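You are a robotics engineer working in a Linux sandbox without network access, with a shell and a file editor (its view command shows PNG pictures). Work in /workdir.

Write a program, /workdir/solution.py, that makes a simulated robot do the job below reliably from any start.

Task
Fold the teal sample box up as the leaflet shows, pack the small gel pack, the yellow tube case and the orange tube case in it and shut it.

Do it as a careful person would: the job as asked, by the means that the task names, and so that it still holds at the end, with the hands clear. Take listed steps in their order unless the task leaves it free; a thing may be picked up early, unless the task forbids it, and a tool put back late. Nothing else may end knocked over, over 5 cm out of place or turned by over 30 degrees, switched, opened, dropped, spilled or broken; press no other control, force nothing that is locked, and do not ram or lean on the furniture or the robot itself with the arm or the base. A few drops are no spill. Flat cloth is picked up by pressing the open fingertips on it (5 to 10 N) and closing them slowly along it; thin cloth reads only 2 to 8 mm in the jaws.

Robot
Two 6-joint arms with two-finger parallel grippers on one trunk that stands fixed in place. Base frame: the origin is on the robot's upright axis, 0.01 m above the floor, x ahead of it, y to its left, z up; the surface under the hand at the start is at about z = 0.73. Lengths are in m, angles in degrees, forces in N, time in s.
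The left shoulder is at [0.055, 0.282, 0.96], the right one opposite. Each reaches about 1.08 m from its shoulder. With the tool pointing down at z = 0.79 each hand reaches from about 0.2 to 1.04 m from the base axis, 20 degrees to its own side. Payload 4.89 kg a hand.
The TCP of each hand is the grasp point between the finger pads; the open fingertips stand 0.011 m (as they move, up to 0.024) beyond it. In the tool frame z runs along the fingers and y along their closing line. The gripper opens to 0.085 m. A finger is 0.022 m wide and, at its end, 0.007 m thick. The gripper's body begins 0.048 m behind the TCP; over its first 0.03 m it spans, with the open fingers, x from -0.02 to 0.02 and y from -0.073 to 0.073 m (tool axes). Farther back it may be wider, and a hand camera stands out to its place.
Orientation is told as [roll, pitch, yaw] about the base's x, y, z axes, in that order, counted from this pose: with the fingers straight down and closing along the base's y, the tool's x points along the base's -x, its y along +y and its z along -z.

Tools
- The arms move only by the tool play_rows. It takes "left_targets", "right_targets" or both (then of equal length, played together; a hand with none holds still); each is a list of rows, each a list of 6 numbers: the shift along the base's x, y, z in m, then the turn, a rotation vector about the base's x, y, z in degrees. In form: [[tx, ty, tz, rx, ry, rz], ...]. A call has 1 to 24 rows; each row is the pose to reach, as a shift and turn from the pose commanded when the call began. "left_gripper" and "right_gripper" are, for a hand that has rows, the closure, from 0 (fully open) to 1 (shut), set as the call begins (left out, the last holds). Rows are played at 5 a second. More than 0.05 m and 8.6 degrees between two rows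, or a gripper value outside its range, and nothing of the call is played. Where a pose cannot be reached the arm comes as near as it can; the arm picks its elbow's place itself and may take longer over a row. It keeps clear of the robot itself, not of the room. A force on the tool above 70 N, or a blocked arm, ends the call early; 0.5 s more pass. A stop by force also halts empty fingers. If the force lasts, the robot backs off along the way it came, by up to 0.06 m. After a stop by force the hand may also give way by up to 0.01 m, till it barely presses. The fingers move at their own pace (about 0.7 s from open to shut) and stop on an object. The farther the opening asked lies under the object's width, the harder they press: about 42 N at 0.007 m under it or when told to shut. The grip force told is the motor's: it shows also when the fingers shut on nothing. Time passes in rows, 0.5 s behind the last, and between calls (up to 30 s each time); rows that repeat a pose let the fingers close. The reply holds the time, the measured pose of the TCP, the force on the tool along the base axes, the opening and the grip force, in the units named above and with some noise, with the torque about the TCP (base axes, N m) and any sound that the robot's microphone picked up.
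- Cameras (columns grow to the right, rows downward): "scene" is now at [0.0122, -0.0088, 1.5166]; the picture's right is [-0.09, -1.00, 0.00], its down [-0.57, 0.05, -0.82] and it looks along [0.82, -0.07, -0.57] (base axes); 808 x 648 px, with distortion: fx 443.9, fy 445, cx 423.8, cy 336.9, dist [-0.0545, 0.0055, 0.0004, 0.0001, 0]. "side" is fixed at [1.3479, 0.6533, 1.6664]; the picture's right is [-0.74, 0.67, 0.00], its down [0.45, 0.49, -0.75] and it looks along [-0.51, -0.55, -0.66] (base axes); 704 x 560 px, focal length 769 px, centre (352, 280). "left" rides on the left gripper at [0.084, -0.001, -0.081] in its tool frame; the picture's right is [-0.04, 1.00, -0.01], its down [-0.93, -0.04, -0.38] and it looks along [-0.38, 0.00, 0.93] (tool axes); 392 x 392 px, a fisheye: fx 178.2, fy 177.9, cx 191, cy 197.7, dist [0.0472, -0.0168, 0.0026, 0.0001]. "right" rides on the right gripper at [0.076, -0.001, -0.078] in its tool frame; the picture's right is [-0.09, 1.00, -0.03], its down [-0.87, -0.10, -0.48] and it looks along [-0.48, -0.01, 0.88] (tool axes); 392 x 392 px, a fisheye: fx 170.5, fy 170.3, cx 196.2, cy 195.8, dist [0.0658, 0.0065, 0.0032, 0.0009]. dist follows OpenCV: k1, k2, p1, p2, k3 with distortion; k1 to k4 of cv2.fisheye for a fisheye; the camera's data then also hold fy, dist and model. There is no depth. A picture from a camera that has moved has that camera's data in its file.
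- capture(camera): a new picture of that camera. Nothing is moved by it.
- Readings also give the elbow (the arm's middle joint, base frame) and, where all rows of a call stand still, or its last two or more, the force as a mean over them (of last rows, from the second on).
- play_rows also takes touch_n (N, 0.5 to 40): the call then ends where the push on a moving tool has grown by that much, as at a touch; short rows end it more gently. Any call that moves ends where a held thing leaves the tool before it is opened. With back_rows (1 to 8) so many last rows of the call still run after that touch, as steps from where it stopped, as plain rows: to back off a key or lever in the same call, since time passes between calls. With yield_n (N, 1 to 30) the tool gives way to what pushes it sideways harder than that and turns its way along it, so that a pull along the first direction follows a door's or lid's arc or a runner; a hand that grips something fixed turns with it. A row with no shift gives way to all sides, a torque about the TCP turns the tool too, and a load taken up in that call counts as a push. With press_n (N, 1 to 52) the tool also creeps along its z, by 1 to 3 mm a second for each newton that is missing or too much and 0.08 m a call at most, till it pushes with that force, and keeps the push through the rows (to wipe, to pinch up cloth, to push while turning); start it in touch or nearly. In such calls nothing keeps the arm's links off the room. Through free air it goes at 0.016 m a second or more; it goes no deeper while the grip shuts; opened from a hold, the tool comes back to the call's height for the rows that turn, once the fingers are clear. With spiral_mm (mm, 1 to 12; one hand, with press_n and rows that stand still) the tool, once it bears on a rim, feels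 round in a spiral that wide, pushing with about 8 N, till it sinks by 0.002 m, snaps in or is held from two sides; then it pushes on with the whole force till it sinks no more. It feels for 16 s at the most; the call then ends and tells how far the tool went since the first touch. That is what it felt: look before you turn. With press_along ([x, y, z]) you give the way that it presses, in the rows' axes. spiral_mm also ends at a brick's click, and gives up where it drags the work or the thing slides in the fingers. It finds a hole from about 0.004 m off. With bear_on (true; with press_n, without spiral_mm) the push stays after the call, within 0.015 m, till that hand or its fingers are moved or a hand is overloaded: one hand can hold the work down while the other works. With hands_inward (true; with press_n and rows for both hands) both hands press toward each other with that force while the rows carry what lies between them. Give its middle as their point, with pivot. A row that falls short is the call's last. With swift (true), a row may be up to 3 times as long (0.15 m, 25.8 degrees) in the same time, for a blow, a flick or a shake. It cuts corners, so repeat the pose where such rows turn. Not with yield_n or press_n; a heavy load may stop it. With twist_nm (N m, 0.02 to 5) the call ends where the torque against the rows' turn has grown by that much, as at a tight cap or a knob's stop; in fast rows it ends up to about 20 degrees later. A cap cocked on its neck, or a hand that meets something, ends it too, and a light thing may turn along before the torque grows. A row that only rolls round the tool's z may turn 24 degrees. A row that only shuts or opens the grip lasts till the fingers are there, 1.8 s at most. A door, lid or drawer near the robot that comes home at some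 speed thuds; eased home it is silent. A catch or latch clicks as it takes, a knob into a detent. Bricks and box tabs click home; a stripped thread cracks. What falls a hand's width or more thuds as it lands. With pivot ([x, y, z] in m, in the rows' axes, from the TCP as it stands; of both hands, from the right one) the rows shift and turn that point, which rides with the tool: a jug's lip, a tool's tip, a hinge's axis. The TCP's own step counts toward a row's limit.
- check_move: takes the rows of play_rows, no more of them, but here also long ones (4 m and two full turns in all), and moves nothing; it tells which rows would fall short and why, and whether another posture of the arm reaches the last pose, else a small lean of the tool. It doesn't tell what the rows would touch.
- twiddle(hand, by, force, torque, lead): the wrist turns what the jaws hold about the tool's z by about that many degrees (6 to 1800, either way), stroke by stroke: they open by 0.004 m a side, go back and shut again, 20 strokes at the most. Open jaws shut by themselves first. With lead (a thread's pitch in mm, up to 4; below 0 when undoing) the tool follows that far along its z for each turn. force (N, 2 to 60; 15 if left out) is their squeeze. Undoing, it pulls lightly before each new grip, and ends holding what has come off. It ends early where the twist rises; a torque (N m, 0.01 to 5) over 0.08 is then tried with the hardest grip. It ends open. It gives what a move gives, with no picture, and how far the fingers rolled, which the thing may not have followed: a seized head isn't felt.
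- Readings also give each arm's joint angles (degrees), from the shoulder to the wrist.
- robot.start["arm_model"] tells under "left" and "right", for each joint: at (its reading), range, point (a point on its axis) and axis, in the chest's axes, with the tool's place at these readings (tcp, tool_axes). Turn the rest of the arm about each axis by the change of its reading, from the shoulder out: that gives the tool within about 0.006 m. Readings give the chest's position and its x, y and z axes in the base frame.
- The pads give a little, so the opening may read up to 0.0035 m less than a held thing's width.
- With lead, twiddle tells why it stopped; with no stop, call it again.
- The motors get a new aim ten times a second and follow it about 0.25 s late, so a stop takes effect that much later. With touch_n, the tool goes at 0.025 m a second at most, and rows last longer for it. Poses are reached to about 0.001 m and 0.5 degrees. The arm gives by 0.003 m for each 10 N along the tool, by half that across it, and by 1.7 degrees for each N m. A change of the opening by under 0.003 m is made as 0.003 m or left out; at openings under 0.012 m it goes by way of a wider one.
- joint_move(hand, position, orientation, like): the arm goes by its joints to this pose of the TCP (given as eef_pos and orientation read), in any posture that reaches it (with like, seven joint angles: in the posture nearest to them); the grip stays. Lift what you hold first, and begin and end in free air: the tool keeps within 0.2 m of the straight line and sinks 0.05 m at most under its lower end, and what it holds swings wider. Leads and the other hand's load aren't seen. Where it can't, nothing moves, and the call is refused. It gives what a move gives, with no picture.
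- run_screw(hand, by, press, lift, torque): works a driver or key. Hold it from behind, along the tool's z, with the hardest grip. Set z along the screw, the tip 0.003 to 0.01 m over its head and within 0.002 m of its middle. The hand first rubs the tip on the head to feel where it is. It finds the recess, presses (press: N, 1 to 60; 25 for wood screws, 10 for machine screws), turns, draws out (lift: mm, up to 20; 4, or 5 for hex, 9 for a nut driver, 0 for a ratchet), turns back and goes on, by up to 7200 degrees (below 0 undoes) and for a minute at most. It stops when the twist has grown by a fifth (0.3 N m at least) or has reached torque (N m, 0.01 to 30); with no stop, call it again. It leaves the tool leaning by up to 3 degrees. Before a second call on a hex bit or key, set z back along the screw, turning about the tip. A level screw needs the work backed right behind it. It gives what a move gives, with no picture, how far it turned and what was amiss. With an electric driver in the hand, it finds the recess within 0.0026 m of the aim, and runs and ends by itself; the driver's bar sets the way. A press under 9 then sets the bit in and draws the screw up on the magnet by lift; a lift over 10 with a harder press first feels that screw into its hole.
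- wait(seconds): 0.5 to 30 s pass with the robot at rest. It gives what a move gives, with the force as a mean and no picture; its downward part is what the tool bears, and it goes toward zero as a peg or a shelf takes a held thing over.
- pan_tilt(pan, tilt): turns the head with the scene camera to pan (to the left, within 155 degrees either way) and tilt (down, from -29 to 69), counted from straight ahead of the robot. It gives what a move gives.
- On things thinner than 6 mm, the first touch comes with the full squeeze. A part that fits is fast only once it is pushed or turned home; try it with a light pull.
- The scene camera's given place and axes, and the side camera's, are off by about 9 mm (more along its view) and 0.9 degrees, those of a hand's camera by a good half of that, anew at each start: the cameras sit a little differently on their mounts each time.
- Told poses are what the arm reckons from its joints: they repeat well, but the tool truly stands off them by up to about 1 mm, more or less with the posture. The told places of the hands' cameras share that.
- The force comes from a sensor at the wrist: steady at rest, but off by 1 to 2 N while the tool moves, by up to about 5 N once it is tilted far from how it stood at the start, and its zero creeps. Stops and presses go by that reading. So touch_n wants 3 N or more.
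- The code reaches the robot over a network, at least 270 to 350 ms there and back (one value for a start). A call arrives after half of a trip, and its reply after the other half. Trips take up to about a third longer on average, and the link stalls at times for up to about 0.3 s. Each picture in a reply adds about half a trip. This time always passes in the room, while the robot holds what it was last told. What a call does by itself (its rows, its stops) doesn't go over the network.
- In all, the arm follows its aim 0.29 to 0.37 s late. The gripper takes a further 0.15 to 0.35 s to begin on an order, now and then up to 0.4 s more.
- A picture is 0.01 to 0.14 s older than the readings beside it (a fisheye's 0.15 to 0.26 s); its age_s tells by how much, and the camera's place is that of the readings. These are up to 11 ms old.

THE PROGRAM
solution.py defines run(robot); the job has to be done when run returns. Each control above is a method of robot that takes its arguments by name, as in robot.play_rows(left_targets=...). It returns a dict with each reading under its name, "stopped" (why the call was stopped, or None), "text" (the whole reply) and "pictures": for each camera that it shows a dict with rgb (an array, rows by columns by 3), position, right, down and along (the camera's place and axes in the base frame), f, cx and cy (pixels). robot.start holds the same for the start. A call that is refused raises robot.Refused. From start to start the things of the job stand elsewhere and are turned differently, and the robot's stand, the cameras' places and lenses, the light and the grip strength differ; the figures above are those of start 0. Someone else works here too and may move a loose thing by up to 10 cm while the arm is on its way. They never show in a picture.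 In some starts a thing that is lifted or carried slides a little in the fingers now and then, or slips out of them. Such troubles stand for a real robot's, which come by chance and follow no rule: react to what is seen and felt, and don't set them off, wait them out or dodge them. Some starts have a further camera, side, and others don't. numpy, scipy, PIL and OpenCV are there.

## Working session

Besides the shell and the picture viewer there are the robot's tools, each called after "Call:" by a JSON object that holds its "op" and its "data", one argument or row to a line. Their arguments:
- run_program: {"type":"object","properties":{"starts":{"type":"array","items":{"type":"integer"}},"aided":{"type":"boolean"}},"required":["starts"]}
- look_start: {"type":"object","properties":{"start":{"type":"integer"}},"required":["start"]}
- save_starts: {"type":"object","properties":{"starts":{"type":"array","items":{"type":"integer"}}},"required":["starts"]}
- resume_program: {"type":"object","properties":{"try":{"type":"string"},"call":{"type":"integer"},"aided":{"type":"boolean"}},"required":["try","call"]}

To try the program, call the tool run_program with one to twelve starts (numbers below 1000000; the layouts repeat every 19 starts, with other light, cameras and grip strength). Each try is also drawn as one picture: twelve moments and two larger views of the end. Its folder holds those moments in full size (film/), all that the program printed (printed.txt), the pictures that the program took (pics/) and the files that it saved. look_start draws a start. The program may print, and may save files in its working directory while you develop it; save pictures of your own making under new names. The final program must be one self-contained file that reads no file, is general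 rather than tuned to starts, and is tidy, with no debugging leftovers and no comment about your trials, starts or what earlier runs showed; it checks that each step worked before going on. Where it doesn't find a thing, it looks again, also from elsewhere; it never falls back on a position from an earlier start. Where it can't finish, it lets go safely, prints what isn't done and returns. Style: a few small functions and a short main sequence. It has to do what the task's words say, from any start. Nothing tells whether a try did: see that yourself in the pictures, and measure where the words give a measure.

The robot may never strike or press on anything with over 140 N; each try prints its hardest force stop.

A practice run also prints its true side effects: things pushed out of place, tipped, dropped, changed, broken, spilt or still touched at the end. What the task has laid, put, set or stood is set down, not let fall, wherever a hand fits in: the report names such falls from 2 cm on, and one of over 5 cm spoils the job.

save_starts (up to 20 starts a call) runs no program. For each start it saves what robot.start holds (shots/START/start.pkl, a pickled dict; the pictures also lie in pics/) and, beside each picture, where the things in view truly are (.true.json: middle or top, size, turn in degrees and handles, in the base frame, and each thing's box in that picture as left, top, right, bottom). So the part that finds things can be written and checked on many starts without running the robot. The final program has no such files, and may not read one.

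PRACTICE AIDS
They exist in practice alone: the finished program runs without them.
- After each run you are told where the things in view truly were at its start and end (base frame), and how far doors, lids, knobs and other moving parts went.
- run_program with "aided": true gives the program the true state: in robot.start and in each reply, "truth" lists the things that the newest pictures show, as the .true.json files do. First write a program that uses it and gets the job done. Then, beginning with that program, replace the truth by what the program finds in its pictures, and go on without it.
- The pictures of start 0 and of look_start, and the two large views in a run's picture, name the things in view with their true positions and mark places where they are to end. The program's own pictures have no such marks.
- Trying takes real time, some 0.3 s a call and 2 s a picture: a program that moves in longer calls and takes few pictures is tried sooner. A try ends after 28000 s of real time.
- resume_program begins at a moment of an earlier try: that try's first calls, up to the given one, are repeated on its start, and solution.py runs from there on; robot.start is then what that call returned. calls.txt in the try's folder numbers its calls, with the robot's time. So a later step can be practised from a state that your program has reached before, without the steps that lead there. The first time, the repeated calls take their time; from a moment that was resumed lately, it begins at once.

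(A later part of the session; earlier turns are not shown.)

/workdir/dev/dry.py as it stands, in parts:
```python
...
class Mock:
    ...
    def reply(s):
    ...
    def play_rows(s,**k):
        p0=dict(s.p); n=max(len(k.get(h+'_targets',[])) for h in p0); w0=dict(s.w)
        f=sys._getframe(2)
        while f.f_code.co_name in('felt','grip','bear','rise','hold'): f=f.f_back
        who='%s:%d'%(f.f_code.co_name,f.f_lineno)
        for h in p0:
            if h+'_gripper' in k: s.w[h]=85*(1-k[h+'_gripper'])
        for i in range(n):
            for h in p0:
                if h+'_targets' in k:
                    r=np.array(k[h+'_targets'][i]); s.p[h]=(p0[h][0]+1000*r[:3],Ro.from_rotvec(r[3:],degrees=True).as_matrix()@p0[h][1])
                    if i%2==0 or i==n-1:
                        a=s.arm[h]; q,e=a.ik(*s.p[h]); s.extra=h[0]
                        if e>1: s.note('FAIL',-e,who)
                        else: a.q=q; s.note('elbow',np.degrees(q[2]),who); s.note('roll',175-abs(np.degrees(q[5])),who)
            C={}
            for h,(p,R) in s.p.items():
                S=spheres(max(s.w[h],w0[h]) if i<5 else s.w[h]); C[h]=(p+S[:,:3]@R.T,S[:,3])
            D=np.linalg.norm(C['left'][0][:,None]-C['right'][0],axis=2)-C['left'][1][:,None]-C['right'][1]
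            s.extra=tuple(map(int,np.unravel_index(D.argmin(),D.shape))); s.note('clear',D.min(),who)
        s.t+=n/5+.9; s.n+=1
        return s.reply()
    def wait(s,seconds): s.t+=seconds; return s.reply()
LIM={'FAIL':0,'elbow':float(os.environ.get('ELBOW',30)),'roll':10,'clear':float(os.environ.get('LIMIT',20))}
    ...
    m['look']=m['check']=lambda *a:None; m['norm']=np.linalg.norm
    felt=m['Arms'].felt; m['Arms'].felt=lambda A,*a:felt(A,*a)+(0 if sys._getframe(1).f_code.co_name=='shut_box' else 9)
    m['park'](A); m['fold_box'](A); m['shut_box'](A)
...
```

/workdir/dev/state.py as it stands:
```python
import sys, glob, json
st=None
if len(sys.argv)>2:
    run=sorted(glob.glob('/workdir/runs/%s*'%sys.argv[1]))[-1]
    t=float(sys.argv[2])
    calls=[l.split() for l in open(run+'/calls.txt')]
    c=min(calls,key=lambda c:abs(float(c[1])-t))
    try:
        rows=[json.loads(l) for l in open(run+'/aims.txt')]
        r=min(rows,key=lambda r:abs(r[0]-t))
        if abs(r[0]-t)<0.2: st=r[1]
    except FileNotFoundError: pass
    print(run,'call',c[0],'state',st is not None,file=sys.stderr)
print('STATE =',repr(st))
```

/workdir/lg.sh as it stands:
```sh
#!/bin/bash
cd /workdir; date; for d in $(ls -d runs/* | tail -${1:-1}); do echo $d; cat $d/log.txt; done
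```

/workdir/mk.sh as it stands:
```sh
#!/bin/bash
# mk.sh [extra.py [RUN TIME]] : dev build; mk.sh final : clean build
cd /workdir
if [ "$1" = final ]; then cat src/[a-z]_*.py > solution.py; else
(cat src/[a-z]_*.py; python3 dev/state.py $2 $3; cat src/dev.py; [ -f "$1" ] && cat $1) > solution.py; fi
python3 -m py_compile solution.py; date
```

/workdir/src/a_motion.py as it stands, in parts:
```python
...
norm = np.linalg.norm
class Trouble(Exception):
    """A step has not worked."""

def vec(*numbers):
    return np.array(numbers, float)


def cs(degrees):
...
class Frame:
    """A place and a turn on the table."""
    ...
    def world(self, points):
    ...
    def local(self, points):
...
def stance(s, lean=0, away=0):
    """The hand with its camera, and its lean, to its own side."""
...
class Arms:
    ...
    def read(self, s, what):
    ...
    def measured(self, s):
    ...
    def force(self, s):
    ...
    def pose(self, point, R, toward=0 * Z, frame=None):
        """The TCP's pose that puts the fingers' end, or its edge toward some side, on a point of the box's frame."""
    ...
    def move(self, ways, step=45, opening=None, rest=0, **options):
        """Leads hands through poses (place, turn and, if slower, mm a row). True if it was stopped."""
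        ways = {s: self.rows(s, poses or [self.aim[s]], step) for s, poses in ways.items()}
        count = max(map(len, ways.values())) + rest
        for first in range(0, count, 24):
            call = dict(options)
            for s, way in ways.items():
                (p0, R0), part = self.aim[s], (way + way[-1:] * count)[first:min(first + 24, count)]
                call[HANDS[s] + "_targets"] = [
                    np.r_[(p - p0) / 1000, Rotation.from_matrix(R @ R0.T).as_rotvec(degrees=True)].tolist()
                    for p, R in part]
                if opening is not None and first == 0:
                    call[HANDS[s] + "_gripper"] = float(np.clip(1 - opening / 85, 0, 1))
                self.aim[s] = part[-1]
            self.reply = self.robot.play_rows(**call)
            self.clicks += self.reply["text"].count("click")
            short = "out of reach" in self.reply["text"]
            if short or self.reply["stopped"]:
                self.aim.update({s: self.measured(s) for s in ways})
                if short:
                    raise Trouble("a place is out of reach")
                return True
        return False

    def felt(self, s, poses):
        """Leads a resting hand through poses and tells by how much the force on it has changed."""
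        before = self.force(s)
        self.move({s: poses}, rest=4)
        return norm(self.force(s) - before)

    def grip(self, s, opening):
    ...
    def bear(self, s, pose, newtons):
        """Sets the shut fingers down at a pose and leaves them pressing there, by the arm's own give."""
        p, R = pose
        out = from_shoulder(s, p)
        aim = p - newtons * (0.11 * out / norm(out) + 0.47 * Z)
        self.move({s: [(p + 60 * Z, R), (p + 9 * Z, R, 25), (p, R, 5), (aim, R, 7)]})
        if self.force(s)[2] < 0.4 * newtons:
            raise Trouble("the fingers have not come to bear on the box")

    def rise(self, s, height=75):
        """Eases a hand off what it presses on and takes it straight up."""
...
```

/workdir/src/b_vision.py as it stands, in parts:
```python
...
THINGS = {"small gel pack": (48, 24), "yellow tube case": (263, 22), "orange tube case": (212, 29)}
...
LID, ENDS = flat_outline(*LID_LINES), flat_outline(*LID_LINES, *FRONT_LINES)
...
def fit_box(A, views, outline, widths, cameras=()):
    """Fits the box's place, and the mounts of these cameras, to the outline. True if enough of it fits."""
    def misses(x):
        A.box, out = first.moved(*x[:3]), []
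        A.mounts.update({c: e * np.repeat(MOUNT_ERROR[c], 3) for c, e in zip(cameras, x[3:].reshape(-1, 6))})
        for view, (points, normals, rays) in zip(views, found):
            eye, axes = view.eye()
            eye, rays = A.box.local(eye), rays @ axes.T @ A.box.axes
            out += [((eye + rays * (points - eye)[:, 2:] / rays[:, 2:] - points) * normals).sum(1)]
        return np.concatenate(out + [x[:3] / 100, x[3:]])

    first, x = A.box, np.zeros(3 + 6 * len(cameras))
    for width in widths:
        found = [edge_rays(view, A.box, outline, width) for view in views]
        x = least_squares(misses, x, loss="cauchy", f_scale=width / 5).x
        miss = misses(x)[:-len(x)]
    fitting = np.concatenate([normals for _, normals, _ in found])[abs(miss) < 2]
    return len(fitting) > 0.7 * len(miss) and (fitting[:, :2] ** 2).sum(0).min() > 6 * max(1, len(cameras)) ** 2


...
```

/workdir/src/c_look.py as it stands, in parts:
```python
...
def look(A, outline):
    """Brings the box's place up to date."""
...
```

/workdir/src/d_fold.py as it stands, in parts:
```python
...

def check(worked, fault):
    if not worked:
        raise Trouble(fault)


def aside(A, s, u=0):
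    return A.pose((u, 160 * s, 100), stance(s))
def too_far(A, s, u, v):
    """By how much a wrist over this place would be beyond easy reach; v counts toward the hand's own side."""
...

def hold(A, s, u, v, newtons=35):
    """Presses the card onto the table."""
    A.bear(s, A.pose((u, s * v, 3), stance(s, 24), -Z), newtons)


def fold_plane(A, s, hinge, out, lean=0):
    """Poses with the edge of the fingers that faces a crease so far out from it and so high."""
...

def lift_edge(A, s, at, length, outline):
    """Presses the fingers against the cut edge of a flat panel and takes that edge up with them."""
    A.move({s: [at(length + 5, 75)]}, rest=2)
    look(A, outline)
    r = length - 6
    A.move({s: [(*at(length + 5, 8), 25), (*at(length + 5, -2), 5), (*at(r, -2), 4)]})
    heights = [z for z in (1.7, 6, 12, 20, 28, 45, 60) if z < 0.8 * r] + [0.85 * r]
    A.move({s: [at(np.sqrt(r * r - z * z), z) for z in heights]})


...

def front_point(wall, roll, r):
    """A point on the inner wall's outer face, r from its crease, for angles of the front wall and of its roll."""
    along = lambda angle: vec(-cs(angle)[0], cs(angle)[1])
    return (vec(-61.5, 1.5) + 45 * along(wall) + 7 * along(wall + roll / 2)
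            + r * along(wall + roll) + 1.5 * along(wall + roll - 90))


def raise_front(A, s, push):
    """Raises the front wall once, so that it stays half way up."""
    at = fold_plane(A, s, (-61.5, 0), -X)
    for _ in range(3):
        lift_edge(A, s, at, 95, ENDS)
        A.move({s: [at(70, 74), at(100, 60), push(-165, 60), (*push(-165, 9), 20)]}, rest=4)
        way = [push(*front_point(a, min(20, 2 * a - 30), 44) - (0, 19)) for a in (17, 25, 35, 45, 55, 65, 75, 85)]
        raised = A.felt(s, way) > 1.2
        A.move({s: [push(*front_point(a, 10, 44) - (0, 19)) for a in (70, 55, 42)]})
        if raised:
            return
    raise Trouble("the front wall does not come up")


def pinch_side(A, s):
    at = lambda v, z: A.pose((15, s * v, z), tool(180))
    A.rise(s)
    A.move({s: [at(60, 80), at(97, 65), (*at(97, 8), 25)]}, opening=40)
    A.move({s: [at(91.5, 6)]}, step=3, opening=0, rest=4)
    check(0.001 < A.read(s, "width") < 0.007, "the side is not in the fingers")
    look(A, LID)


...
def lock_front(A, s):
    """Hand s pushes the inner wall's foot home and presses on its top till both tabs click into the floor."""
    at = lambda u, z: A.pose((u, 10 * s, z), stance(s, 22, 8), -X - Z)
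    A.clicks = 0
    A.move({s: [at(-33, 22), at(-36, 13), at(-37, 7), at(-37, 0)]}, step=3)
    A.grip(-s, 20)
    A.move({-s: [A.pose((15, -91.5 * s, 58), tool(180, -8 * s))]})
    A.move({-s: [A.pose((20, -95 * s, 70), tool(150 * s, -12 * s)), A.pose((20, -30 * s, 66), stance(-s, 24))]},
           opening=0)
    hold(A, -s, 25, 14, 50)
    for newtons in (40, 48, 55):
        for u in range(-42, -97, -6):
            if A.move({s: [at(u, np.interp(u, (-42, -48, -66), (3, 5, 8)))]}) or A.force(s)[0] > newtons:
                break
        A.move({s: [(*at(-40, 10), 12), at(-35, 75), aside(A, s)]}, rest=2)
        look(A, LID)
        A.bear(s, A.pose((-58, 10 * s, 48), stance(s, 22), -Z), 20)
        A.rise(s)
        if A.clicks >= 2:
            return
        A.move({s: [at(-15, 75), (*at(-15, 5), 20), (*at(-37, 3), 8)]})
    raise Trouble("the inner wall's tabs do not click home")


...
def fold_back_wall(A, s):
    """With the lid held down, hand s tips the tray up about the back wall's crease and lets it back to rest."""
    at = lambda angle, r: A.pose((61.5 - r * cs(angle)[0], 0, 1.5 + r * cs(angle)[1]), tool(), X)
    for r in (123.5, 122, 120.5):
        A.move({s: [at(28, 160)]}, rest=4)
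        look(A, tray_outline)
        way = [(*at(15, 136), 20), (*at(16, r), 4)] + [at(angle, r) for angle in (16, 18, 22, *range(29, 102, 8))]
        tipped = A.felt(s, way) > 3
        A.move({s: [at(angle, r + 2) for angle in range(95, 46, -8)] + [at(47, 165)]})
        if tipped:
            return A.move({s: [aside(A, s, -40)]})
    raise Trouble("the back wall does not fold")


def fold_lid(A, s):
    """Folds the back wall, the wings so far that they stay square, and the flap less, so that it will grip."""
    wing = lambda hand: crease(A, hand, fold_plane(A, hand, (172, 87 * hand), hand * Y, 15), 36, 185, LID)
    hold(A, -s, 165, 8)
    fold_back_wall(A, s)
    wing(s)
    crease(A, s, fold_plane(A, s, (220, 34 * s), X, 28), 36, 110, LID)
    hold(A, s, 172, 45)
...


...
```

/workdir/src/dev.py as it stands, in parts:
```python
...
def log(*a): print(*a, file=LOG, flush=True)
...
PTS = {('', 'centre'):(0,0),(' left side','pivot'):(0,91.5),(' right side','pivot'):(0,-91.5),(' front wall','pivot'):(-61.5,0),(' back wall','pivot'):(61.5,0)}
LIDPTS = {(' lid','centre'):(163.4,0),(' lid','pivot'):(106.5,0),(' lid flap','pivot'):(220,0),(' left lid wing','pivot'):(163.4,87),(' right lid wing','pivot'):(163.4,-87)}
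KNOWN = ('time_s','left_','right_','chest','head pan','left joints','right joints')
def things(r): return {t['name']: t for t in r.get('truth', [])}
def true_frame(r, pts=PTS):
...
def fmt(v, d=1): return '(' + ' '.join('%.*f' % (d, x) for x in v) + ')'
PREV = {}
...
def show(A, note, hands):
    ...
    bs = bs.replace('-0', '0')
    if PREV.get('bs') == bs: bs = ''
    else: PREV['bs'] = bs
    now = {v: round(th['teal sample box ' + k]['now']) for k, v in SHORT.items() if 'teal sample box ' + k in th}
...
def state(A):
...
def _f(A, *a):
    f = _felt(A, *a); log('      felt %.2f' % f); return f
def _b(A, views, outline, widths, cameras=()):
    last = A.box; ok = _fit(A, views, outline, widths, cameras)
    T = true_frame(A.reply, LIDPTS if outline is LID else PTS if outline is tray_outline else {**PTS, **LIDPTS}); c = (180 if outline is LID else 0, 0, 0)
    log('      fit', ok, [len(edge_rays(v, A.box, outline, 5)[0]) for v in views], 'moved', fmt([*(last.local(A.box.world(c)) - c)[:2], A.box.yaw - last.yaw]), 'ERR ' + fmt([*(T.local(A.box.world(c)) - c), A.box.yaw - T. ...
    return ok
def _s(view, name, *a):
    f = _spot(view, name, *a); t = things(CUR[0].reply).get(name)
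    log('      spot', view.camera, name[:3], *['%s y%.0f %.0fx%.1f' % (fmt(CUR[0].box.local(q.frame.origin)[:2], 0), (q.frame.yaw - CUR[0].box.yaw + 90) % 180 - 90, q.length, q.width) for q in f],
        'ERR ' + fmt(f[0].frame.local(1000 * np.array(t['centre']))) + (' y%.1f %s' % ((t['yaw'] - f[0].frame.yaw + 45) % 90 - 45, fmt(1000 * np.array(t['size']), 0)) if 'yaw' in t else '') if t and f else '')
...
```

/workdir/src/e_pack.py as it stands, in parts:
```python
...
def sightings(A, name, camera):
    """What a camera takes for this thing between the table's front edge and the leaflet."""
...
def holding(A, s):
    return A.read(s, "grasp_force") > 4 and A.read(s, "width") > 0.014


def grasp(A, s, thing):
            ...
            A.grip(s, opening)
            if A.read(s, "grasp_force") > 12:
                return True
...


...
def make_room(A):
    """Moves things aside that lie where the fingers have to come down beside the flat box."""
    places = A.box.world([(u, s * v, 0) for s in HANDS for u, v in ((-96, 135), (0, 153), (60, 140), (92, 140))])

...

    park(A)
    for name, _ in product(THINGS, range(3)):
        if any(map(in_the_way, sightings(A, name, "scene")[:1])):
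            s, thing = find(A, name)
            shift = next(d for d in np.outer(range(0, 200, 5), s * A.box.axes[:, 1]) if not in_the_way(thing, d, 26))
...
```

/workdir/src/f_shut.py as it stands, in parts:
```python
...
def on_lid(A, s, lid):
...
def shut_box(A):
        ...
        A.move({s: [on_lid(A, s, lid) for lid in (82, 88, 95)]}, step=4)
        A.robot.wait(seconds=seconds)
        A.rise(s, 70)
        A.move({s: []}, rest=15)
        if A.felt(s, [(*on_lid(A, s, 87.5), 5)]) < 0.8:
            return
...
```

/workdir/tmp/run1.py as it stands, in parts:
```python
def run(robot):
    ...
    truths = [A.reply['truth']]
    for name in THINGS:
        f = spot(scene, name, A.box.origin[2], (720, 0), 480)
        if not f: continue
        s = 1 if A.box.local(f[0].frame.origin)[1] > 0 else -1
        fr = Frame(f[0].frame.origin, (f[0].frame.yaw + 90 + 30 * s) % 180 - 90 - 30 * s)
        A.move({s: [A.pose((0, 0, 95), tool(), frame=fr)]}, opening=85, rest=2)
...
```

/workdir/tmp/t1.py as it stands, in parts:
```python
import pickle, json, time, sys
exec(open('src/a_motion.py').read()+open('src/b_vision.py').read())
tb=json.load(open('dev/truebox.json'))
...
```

View /workdir/tmp/a.png

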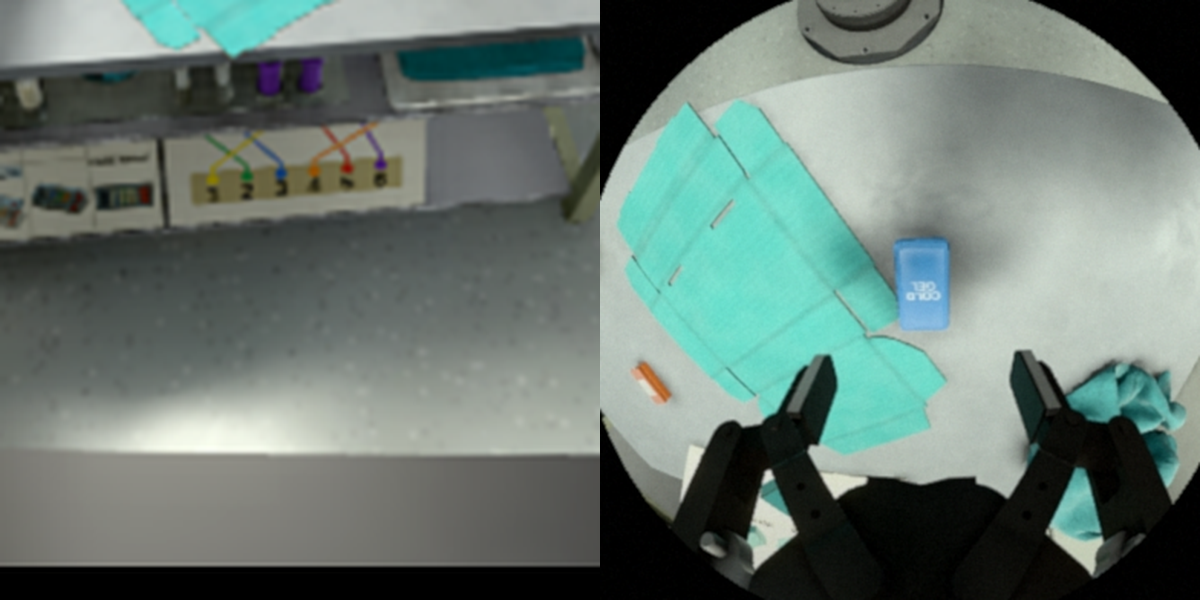

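Call:
{"op": "resume_program", "data": {
  "try": "040_start2",
  "call": 89,
  "aided": true
}}

```text
start 2: the program ran to its end; ended at 246 s after 37 calls; force stops 0; side effects: sb box is still touched; picture: runs/041_start2/film.png
truly, at the start (base frame, m): teal sample box middle [0.709, 0.044, 0.739], turned -53.0 degrees; small gel pack middle [0.687, 0.228, 0.746]; teal sample box inside top [0.71, 0.045, 0.74], turned -53.0 degrees; yellow tube case middle [0.673, -0.23, 0.747], turned 22.0 degrees; orange tube case middle [0.878, -0.172, 0.747], turned -68.0 degrees; teal sample box left front ear middle [0.571, 0.082, 0.739], turned to -0.0 degrees (shut 90.0, open 0.0); teal sample box left side middle [0.64, 0.135, 0.739], turned to 0.0 degrees (shut 90.0, open 0.0); teal sample box right front ear middle [0.709, -0.099, 0.739], turned to -0.0 degrees (shut 90.0, open 0.0); teal sample box left back ear middle [0.707, 0.185, 0.739], turned to 0.0 degrees (shut 90.0, open 0.0); teal sample box front wall middle [0.642, -0.007, 0.739], turned to -0.0 degrees (shut 90.0, open 0.0); teal sample box wall top middle [0.621, -0.023, 0.739], turned to -0.0 degrees (shut 90.0, open 0.0); teal sample box inner wall middle [0.601, -0.038, 0.739], turned to 0.0 degrees (shut 90.0, open 0.0); teal sample box right side middle [0.778, -0.047, 0.739], turned to 0.0 degrees (shut 90.0, open 0.0); teal sample box left lid wing middle [0.779, 0.227, 0.739], turned to 0.0 degrees (shut 90.0, open 0.0); teal sample box back wall middle [0.776, 0.095, 0.739], turned to -0.0 degrees (shut 90.0, open 0.0)
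truly, at the end (base frame, m): teal sample box middle [0.707, 0.044, 0.739], turned -55.0 degrees; small gel pack middle [0.665, 0.256, 0.746]; teal sample box inside top [0.709, 0.045, 0.74], turned -55.0 degrees; yellow tube case middle [0.673, -0.23, 0.747], turned 22.0 degrees; orange tube case middle [0.878, -0.172, 0.747], turned -68.0 degrees; teal sample box back wall middle [0.776, 0.093, 0.739], turned to 0.0 degrees (shut 90.0, open 0.0); teal sample box left back ear middle [0.714, 0.136, 0.766], turned to 89.3 degrees (shut 90.0, open 0.0); teal sample box right back ear middle [0.809, 0.028, 0.762], turned to 52.2 degrees (shut 90.0, open 0.0); teal sample box right lid wing middle [0.902, 0.056, 0.739], turned to 0.0 degrees (shut 90.0, open 0.0); teal sample box left side middle [0.652, 0.123, 0.761], turned to 78.5 degrees (shut 90.0, open 0.0); teal sample box right side middle [0.761, -0.031, 0.761], turned to 87.5 degrees (shut 90.0, open 0.0); teal sample box left front ear middle [0.613, 0.062, 0.766], turned to 72.4 degrees (shut 90.0, open 0.0); teal sample box front wall middle [0.638, -0.004, 0.739], turned to 0.5 degrees (shut 90.0, open 0.0); teal sample box lid middle [0.84, 0.139, 0.739], turned to 0.3 degrees (shut 90.0, open 0.0); teal sample box wall top middle [0.617, -0.019, 0.739], turned to -0.0 degrees (shut 90.0, open 0.0); teal sample box left lid wing middle [0.783, 0.225, 0.739], turned to 0.1 degrees (shut 90.0, open 0.0)
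truly, parts that move: teal sample box left front ear turns from 90 (shut) to 0 (open) degrees: -0 at the start, -58.1 to 129.1 on the way, 72.4 at the end; teal sample box left side turns from 90 (shut) to 0 (open) degrees: 0 at the start, 0 to 154.4 on the way, 78.5 at the end; teal sample box right front ear turns from 90 (shut) to 0 (open) degrees: -0 at the start, -35.2 to -0 on the way, -16.3 at the end; teal sample box left back ear turns from 90 (shut) to 0 (open) degrees: 0 at the start, -58.1 to 168.1 on the way, 89.3 at the end; teal sample box front wall turns from 90 (shut) to 0 (open) degrees: -0 at the start, -0 to 0.5 on the way, 0.5 at the end; teal sample box wall top turns from 90 (shut) to 0 (open) degrees: -0 at the start, -0 to -0 on the way, -0 at the end; teal sample box inner wall turns from 90 (shut) to 0 (open) degrees: 0 at the start, 0 to 0 on the way, 0 at the end; teal sample box right side turns from 90 (shut) to 0 (open) degrees: 0 at the start, 0 to 148.3 on the way, 87.5 at the end
```

```bash
cd /workdir && ./lg.sh | cut -c1-150
```

```text
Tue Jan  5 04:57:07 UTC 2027
runs/041_start2
   wait (0.20 0.60 0.30) (-1.63 -2.65 32.70)
   wait (0.16 0.38 0.50) (-1.65 -3.01 32.90)
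   wait (0.18 0.24 0.20) (-0.93 -2.56 32.60)
   wait (0.02 0.36 0.20) (-1.43 -2.56 32.40)
202.6 run R(89 -115 8) F(0.4 0.1 0.3) box(0 0 1) y0 t0 LS78 RS87 LFE72 LBE89 RBE-15
    holder (-1.2 -2.9 32.8) (39.6 15.7 28.7)
203.7 run R(92 -107 8) F(-0.0 -0.7 0.0)  RBE-4
    holder (-1.5 -2.5 32.5) (39.6 15.7 28.7)
204.9 run R(95 -103 8) F(0.0 -1.3 0.2)  RS90 RBE2
    holder (-1.2 -2.9 32.7) (39.6 15.7 28.7)
206.1 run R(95 -97 8) F(-0.2 -0.5 0.3)  RBE11
    holder (-1.5 -3.1 32.6) (39.6 15.7 28.7)
207.2 run R(96 -92 8) F(0.6 -1.6 -0.1)  RS92 RBE21
    holder (-1.2 -2.6 32.3) (39.6 15.7 28.7)
208.4 run R(95 -85 7) F(1.7 -1.0 -0.4)  RS94 RBE31
    holder (-1.4 -2.6 32.6) (39.6 15.7 28.7)
209.6 run R(94 -84 8) F(7.3 -12.2 -5.3)  RBE33
    holder (-2.6 -0.0 33.6) (39.4 16.2 28.7)
210.7 run R(90 -80 10) F(12.4 -19.0 -8.4) box(-2 4 1) y0 t0 RBE36
    holder (-8.8 6.6 36.5) (37.9 18.3 28.8)
211.9 run R(86 -76 12) F(14.2 -20.7 -9.6) box(-3 6 1) y-1 t0 RBE45 BW-2
    holder (-11.2 10.5 39.0) (37.1 19.3 29.4)
213.0 run R(76 -63 19) F(1.1 -0.8 0.1)  RS92 RBE76 BW0
    holder (-10.6 9.2 35.3) (36.8 19.8 28.6)
214.2 run R(69 -61 22) F(1.5 0.1 -0.2)  RBE89
    holder (-10.2 9.0 35.8) (37.0 19.5 28.6)
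   wait (1.34 0.12 0.10) (-9.55 8.09 35.10)
   wait (1.48 0.13 -0.30) (-9.25 7.49 35.20)
   wait (1.24 -0.18 0.10) (-8.58 6.73 34.80)
   wait (1.66 -0.13 -0.30) (-7.96 5.89 34.70)
221.7 run R(100 -59 24) F(-0.0 0.8 0.6) box(-3 5 1) y-2 t0 RS88 RBE52
   wait (0.12 0.16 0.30) (-7.60 4.87 34.30)
   wait (0.04 0.22 -0.10) (-7.53 4.31 34.20)
225.7 run R(101 -60 75) F(0.2 0.3 0.0) box(-2 4 1) y-2 t0 
   wait (0.06 0.08 0.00) (-6.51 3.66 33.90)
   wait (0.52 0.36 0.00) (-6.19 3.42 33.80)
229.8 run R(-0 -149 76) F(0.8 0.2 0.5)  RFE-16
   wait (0.32 0.26 0.30) (-4.63 2.50 33.70)
   wait (0.32 0.26 0.40) (-4.91 2.46 33.80)
233.8 run R(0 -149 8) F(0.5 0.3 0.9) box(-2 3 1) y-2 t0 
   wait (0.42 0.56 1.00) (-4.23 2.69 33.50)
   wait (0.52 0.36 0.90) (-4.09 2.21 33.10)
237.9 run R(-90 -150 41) F(0.8 0.8 -0.2)  
   wait (0.76 0.68 -0.30) (-5.18 1.28 33.50)
   wait (0.90 0.70 -0.10) (-5.02 1.16 33.20)
243.4 run R(91 -135 8) F(0.3 0.0 0.2)  
   wait (0.18 0.24 0.20) (-5.48 0.88 33.30)
   wait (0.20 0.10 0.20) (-5.22 1.06 32.90)
```

```bash
cd /workdir && grep -h -o "stopped in row.*" runs/*/log.txt | sed 's/row [0-9]*//' | cut -c1-150 | sort | uniq -c | sort -rn | head; grep -h "LW\|RW\|FL" runs/034*/log.txt | cut -c1-140 | head -20
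```

```text
      8 stopped in  (left hand): touch on the row's lin
      4 stopped in  (right hand): the force on the tool changed by as much as 
      2 stopped in  (right hand): the held thing left the tool; the commanded pose is now the measured one
      2 stopped in  (left hand): the force on the tool changed by as much as was asked; the commanded pose now lies on the row's line, as far along as the too
      1 stopped in  (right hand): the force on the tool passed its limit at 79 N (the readings are from after the stop); the commande
      1 stopped in  (right hand): the force on the tool passed its limit at 76 N (the readings are from after the
      1 stopped in  (right hand): the force on the tool changed by as much as was asked; the commanded pose now lies on the row's line, as far along as the to
      1 stopped in  (left hand): touch on the row's line
      1 stopped in  (left hand): the force on the tool passed its limit at 80 N (the readings are from after the 
227.2 up        L(-58.6 -0.6 13.8) F(-1.3 -0.2 0.0) w9.6 g28 R(26.2 -10.7 165.1) F(0.7 0.0 -1.0) box(0 -0 4) y0 t1 RBE90 WT82 BW91 LID19 FL3
230.3 rest      R(215.5 -10.6 182.3) F(-0.2 0.6 -1.4) box(0 -0 2) y0 t0 RBE89 BW40 LID5 FL1
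248.7 lifted    L(181.2 118.0 30.5) F(-0.7 12.6 10.5) box(13 -2 40) y-1 t38 LW55
251.2 off       L(180.4 137.7 4.8) F(-0.3 0.6 0.5) box(13 -2 40) y-1 t38 LW25
254.1 165       L(181.1 72.7 11.8) F(-0.0 1.6 3.1) box(13 -2 40) y-1 t38 LW159
256.5 over      L(180.9 70.7 6.1) F(-1.7 1.5 10.4) box(13 -2 40) y-1 t38 LW172
258.7 free      L(180.5 122.1 70.0) F(-0.8 0.8 1.0) box(13 -2 40) y-1 t38 LW94
267.5 lifted    L(250.5 25.1 31.9) F(9.1 0.4 6.4) box(13 -3 40) y0 t38 FL57
269.1 off       L(273.0 24.5 7.6) F(-0.2 -0.8 0.0) box(13 -3 40) y0 t38 FL26
272.0 165       L(206.8 24.9 14.7) F(0.6 0.2 3.7) box(13 -3 40) y0 t38 FL155
274.5 over      L(204.6 24.6 7.0) F(-2.3 -0.9 6.3) box(13 -3 40) y0 t38 FL172
276.7 free      L(256.4 25.0 72.2) F(0.7 -0.2 0.7) box(13 -3 40) y0 t38 FL94
292.9 lifted    R(178.5 -117.1 23.7) F(0.6 -6.5 3.2) box(14 2 40) y0 t38 RW58
294.6 off       R(178.3 -138.5 2.5) F(-0.7 0.0 0.7) box(14 2 40) y0 t38 RW27
297.4 165       R(178.5 -74.2 9.4) F(-0.3 -0.4 4.4) box(14 2 40) y0 t38 RW163
299.8 over      R(178.7 -73.1 5.5) F(-4.1 -1.8 12.2) box(14 2 40) y0 t38 RW172
302.0 free      R(178.1 -123.9 67.4) F(-0.7 0.4 0.3) box(14 2 40) y0 t38 RW95
```

```bash
cd /workdir && python3 - <<'E'
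p='src/a_motion.py'; s=open(p).read()
s=s.replace('''            short = "out of reach" in self.reply["text"]
            if short or self.reply["stopped"]:
                self.aim.update({s: self.measured(s) for s in ways})
                if short:
                    raise Trouble("a place is out of reach")
                return True
''','''            short = "out of reach" in self.reply["text"]
            if short or self.reply["stopped"]:
                self.aim.update({s: self.measured(s) for s in ways})
                check(not short, "a place is out of reach")
                check("passed its limit" not in self.reply["text"], "a hand has run into something")
                return True
''')
s=s.replace('''    def felt(self, s, poses):
        """Leads a resting hand through poses and tells by how much the force on it has changed."""
        before = self.force(s)
        self.move({s: poses}, rest=4)
        return norm(self.force(s) - before)
''','''    def wait(self, seconds):
        self.reply = self.robot.wait(seconds=seconds)

    def felt(self, s, poses):
        """Leads a hand through poses and tells how the force on it, taken at rest, has changed."""
        self.wait(0.8)
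        before = self.force(s)
        self.move({s: poses})
        self.wait(0.8)
        return self.force(s) - before
''')
s=s.replace('''def vec(*numbers):''','''def check(worked, fault):
    if not worked:
        raise Trouble(fault)


def vec(*numbers):''')
s=s.replace('''        if self.force(s)[2] < 0.4 * newtons:
            raise Trouble("the fingers have not come to bear on the box")
''','''        check(self.force(s)[2] > 0.4 * newtons, "the fingers have not come to bear on the box")
''')
open(p,'w').write(s)

p='src/d_fold.py'; s=open(p).read()
s=s.replace('''def check(worked, fault):
    if not worked:
        raise Trouble(fault)


''','')
s=s.replace("newtons=35","newtons=45")
i=s.index('def lift_edge'); j=s.index('def front_point')
s=s[:i]+'''def lift_edge(A, s, at, length):
    """Feels for a flat panel's cut edge, presses against it and takes it up. Tells how far off it was found."""
    for _ in range(6):
        A.move({s: [at(length + 8, 75), (*at(length + 8, 8), 25), (*at(length + 8, 0.7), 5)]})
        check(A.move({s: [at(length - 10, 0.7)]}, step=2, touch_n=4), "a panel's edge is not in its place")
        edge = at(length, 0)[0]
        off = (A.measured(s)[0] - edge) @ (at(length + 1, 0)[0] - edge)
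        r = length - 7
        A.move({s: [at(off + length + 3, 0.7), at(off + length + 3, -2), at(off + r, -2)]}, step=4)
        heights = [z for z in (2, 6, 12, 20, 28, 45, 60) if z < 0.8 * r] + [0.85 * r]
        A.move({s: [at(off + np.sqrt(r * r - z * z), z) for z in heights]})
        if norm(A.felt(s, [at(off + r, 0.7 * length), at(off + length + 5, length / 2)])) > 2:
            return off
    raise Trouble("a panel does not come up")


def crease(A, s, plane, length, end, dwell=2):
    """Raises a panel and bends it on to the angle end, from which it springs back by about half."""
    def push(angles):
        r = length - 9.5
        return [at(length * c + 1.5 * n, length * n - 9.5) if c > 0.01 else at(r * c + 1.5 * n, 1.5 + r * n - 1.5 * c)
                for c, n in map(cs, angles)]

    off = lift_edge(A, s, plane, length)
    at = lambda far, z: plane(far + off, z)
    A.move({s: [at(length + 5, length / 6)] + push((25, 40, 55, 70, *np.linspace(90, end, 6)))}, rest=dwell)
    check(norm(A.felt(s, push(np.linspace(end, 0.55 * end, 5)) + [at(35, 35)])) > 1.5, "a panel has not been folded")
    A.move({s: [at(35, 75)]})


def fold_ear(A, s, way):
    """Turns a side's back ear (way 1) in square, or its front ear (-1) so that it will lean on the front wall."""
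    def push(angles):
        for angle in angles:
            c, n = cs(angle)
            off, z = 1.5 + 11 * abs(c) + 9 * abs(n), np.interp(angle, (40, 100, 130, 170), (10, 24, 24, 12))
            yield at(58 + r * c + off * n, 95 - r * n + off * c, z, np.interp(angle, (50, 90), (18, 0)))

    back = np.clip(too_far(A, s, 105 * way, 50) / 5, 0, 14)
    at = lambda u, v, z, lean=0: A.pose((way * u, s * v, z), stance(s, lean, -back))
    r, end = (34, 165) if way > 0 else (38, 125)
    for _ in range(3):
        A.move({s: [at(58 + r, 135, 65, 18), at(58 + r, 135, 10, 18), *push(range(-10, 91, 20))]}, step=30)
        if way * A.felt(s, [at(98, 66, 24)])[0] < -0.45:
            A.move({s: list(push(np.linspace(90, end, 5)))}, step=15, rest=3)
            return A.move({s: [at(25, 58, 25), at(25, 62, 75), at(25, 135, 75)]}, step=35)
        A.rise(s)
    raise Trouble("an ear does not turn in")


def fold_sides(A, s):
    """Raises both sides and turns their four ears in; hand s is left holding the box down."""
    def take_over(holder, u, v):
        hold(A, holder, u, v)
        A.rise(-holder)
        A.move({-holder: [aside(A, -holder)]}, rest=2)
        look(A, ENDS)

    for holder, v in ((s, 15), (-s, 42)):
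        take_over(holder, 0, v)
        crease(A, -holder, fold_plane(A, -holder, (0, -91.5 * holder), -holder * Y), 45, 158, dwell=28)
    A.move({s: [aside(A, s)]}, rest=2)
    look(A, ENDS)
    for way in (1, -1):
        fold_ear(A, s, way)
    take_over(s, 40, 15)
    for way in (1, -1):
        fold_ear(A, -s, way)


'''+s[j:]
i=s.index('def raise_front'); j=s.index('def pinch_side')
s=s[:i]+s[j:]
s=s.replace('''"the side is not in the fingers")
    look(A, LID)
''','''"the side is not in the fingers")
''')
s=s.replace('''    raise_front(A, s, push)
    pinch_side(A, -s)
    A.move({s: [push(*front_point(a, 15, 44) - (0, 19)) for a in (55, 70, 85)]})
''','''    raising = lambda *angles: [push(*front_point(a, min(15, 2 * a - 30), 44) - (0, 19)) for a in angles]
    A.move({s: [aside(A, s)]}, rest=2)
    look(A, ENDS)
    lift_edge(A, s, fold_plane(A, s, (-61.5, 0), -X), 95)
    A.move({s: [push(-165, 45), (*push(-165, 9), 20)] + raising(17, 25, 35, 45, 55, 65, 75, 85)})
    check(A.felt(s, raising(70, 55, 40))[0] > 0.6, "the front wall has not been raised")
    pinch_side(A, -s)
    A.move({s: raising(55, 70, 85)})
''')
s=s.replace("(40, 48, 55)","(40, 46, 52)")
s=s.replace('''        look(A, LID)
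        A.bear(s, A.pose((-58''','''        look(A, LID)
        A.bear(s, A.pose((-58''')
s=s.replace("36, 185, LID)","36, 185)").replace("36, 110, LID)","36, 110)")
open(p,'w').write(s)

p='src/e_pack.py'; s=open(p).read()
s=s.replace('''> 4 and A.read(s, "width") > 0.014''','''> 1.5 and A.read(s, "width") > 0.012''')
s=s.replace('''A.read(s, "grasp_force") > 12''','''A.read(s, "grasp_force") > 3.5''')
s=s.replace('''    for name, _ in product(THINGS, range(3)):
        if any(map(in_the_way, sightings(A, name, "scene")[:1])):
            s, thing''','''    for name in THINGS:
        for _ in range(3):
            if not any(map(in_the_way, sightings(A, name, "scene")[:1])):
                break
            s, thing''').replace("(0, 153)","(0, 156)")
open(p,'w').write(s)

p='src/f_shut.py'; s=open(p).read()
s=s.replace("A.robot.wait(seconds=seconds)","A.wait(seconds)").replace("        A.move({s: []}, rest=15)\n","        A.wait(3)\n").replace("if A.felt(s, [(*on_lid(A, s, 87.5), 5)]) < 0.8","if A.felt(s, [(*on_lid(A, s, 87.5), 5)])[2] < 0.8")
open(p,'w').write(s)

p='src/b_vision.py'; s=open(p).read()
s=s.replace(".min() > 6 * max(1, len(cameras)) ** 2",".min() > (54 if cameras else 12)")
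open(p,'w').write(s)

p='src/dev.py'; s=open(p).read()
s=s.replace("log('      felt %.2f' % f)","log('      felt', fmt(f, 2))")
s=s.replace('''for c in cameras]); state(A)
    return ok''','''for c in cameras])
    if 'truth' in A.reply and not cameras and (not ok or T and norm((T.local(A.box.world(c)) - c)[:2]) > 3):
        A.box = Frame((*T.origin[:2], last.origin[2]), T.yaw) if T else last; ok = True; log('      OVERRIDE')
    state(A)
    return ok''')
s=s.replace("T = true_frame(A.reply, LIDPTS if outline is LID else PTS if outline is tray_outline else {**PTS, **LIDPTS}); c = (180 if outline is LID else 0, 0, 0)","T = true_frame(A.reply, PTS if outline is tray_outline else {**PTS, **LIDPTS}); c = (0, 0, 0)")
s=s.replace("    if PREV.get('bs') == bs: bs = ''\n    else: PREV['bs'] = bs","    if PREV.get('bs') == bs: bs = ''\n    elif bs: PREV['bs'] = bs")
s=s.replace("KNOWN = ('time_s',","KNOWN = ('stops so far','time_s',")
open(p,'w').write(s)
p='dev/dry.py'; s=open(p).read()
s=s.replace("felt(A,*a)+(0 if sys._getframe(1).f_code.co_name=='shut_box' else 9)","felt(A,*a)+(0 if sys._getframe(1).f_code.co_name=='shut_box' else 9*-sys._getframe(1).f_locals.get('way',-1))")
s=s.replace("        for i in range(n):\n            for h in p0:","        if 'touch_n' in k: n=n*8//18\n        for i in range(n):\n            for h in p0:").replace("        return s.reply()\n    def wait","        return dict(s.reply(),stopped='touch' if 'touch_n' in k else None)\n    def wait")
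open(p,'w').write(s)
E
(python3 dev/dry.py 0 7  &  python3 dev/dry.py 16 2; wait); ./mk.sh
```

```text
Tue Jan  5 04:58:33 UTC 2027Traceback (most recent call last):
  File "/workdir/dev/dry.py", line 61, in <module>
    m['park'](A); m['fold_box'](A); m['shut_box'](A)
                  ~~~~~~~~~~~~~^^^
  File "sol", line 535, in fold_box
  File "sol", line 515, in fold_lid
  File "sol", line 504, in fold_back_wall
  File "/workdir/dev/dry.py", line 60, in <lambda>
    felt=m['Arms'].felt; m['Arms'].felt=lambda A,*a:felt(A,*a)+(0 if sys._getframe(1).f_code.co_name=='shut_box' else 9*-sys._getframe(1).f_locals.get('way',-1))
                                                                                                                        ^^^^^^^^^^^^^^^^^^^^^^^^^^^^^^^^^^^^^^^^
TypeError: bad operand type for unary -: 'list'
Traceback (most recent call last):
  File "/workdir/dev/dry.py", line 61, in <module>
    m['park'](A); m['fold_box'](A); m['shut_box'](A)
                  ~~~~~~~~~~~~~^^^
  File "sol", line 535, in fold_box
  File "sol", line 515, in fold_lid
  File "sol", line 504, in fold_back_wall
  File "/workdir/dev/dry.py", line 60, in <lambda>
    felt=m['Arms'].felt; m['Arms'].felt=lambda A,*a:felt(A,*a)+(0 if sys._getframe(1).f_code.co_name=='shut_box' else 9*-sys._getframe(1).f_locals.get('way',-1))
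                                                                                                                        ^^^^^^^^^^^^^^^^^^^^^^^^^^^^^^^^^^^^^^^^
TypeError: bad operand type for unary -: 'list'
```

```bash
cd /workdir && sed -i 's/tipped = A.felt(s, way) > 3/tipped = norm(A.felt(s, way)) > 3/; s/look(A, LID)/look(A, tray_outline)/' src/d_fold.py && sed -i "s/9\*-sys._getframe(1).f_locals.get('way',-1))/9*-(sys._getframe(1).f_locals['way'] if sys._getframe(1).f_code.co_name=='fold_ear' else -1))/" dev/dry.py && (python3 dev/dry.py 0 7  &  python3 dev/dry.py 16 2; wait); ./mk.sh
```

```text
16 calls 133 time 351 | clear roll_front:456 15 (17, 22) | clear lock_front:468 10 (7, 11) | clear lock_front:473 17 (11, 7)
2 calls 133 time 352 | elbow fold_ear:401 25 r | clear roll_front:456 15 (17, 22) | clear lock_front:468 10 (7, 11) | clear lock_front:473 19 (11, 7)
0 calls 133 time 351 | clear roll_front:456 15 (22, 17) | clear lock_front:468 10 (4, 0) | clear lock_front:473 17 (0, 4)
7 calls 133 time 351 | elbow roll_front:456 24 l | clear roll_front:456 15 (22, 17) | clear lock_front:468 10 (4, 0) | clear lock_front:473 16 (0, 4)
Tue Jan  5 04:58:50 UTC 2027
```

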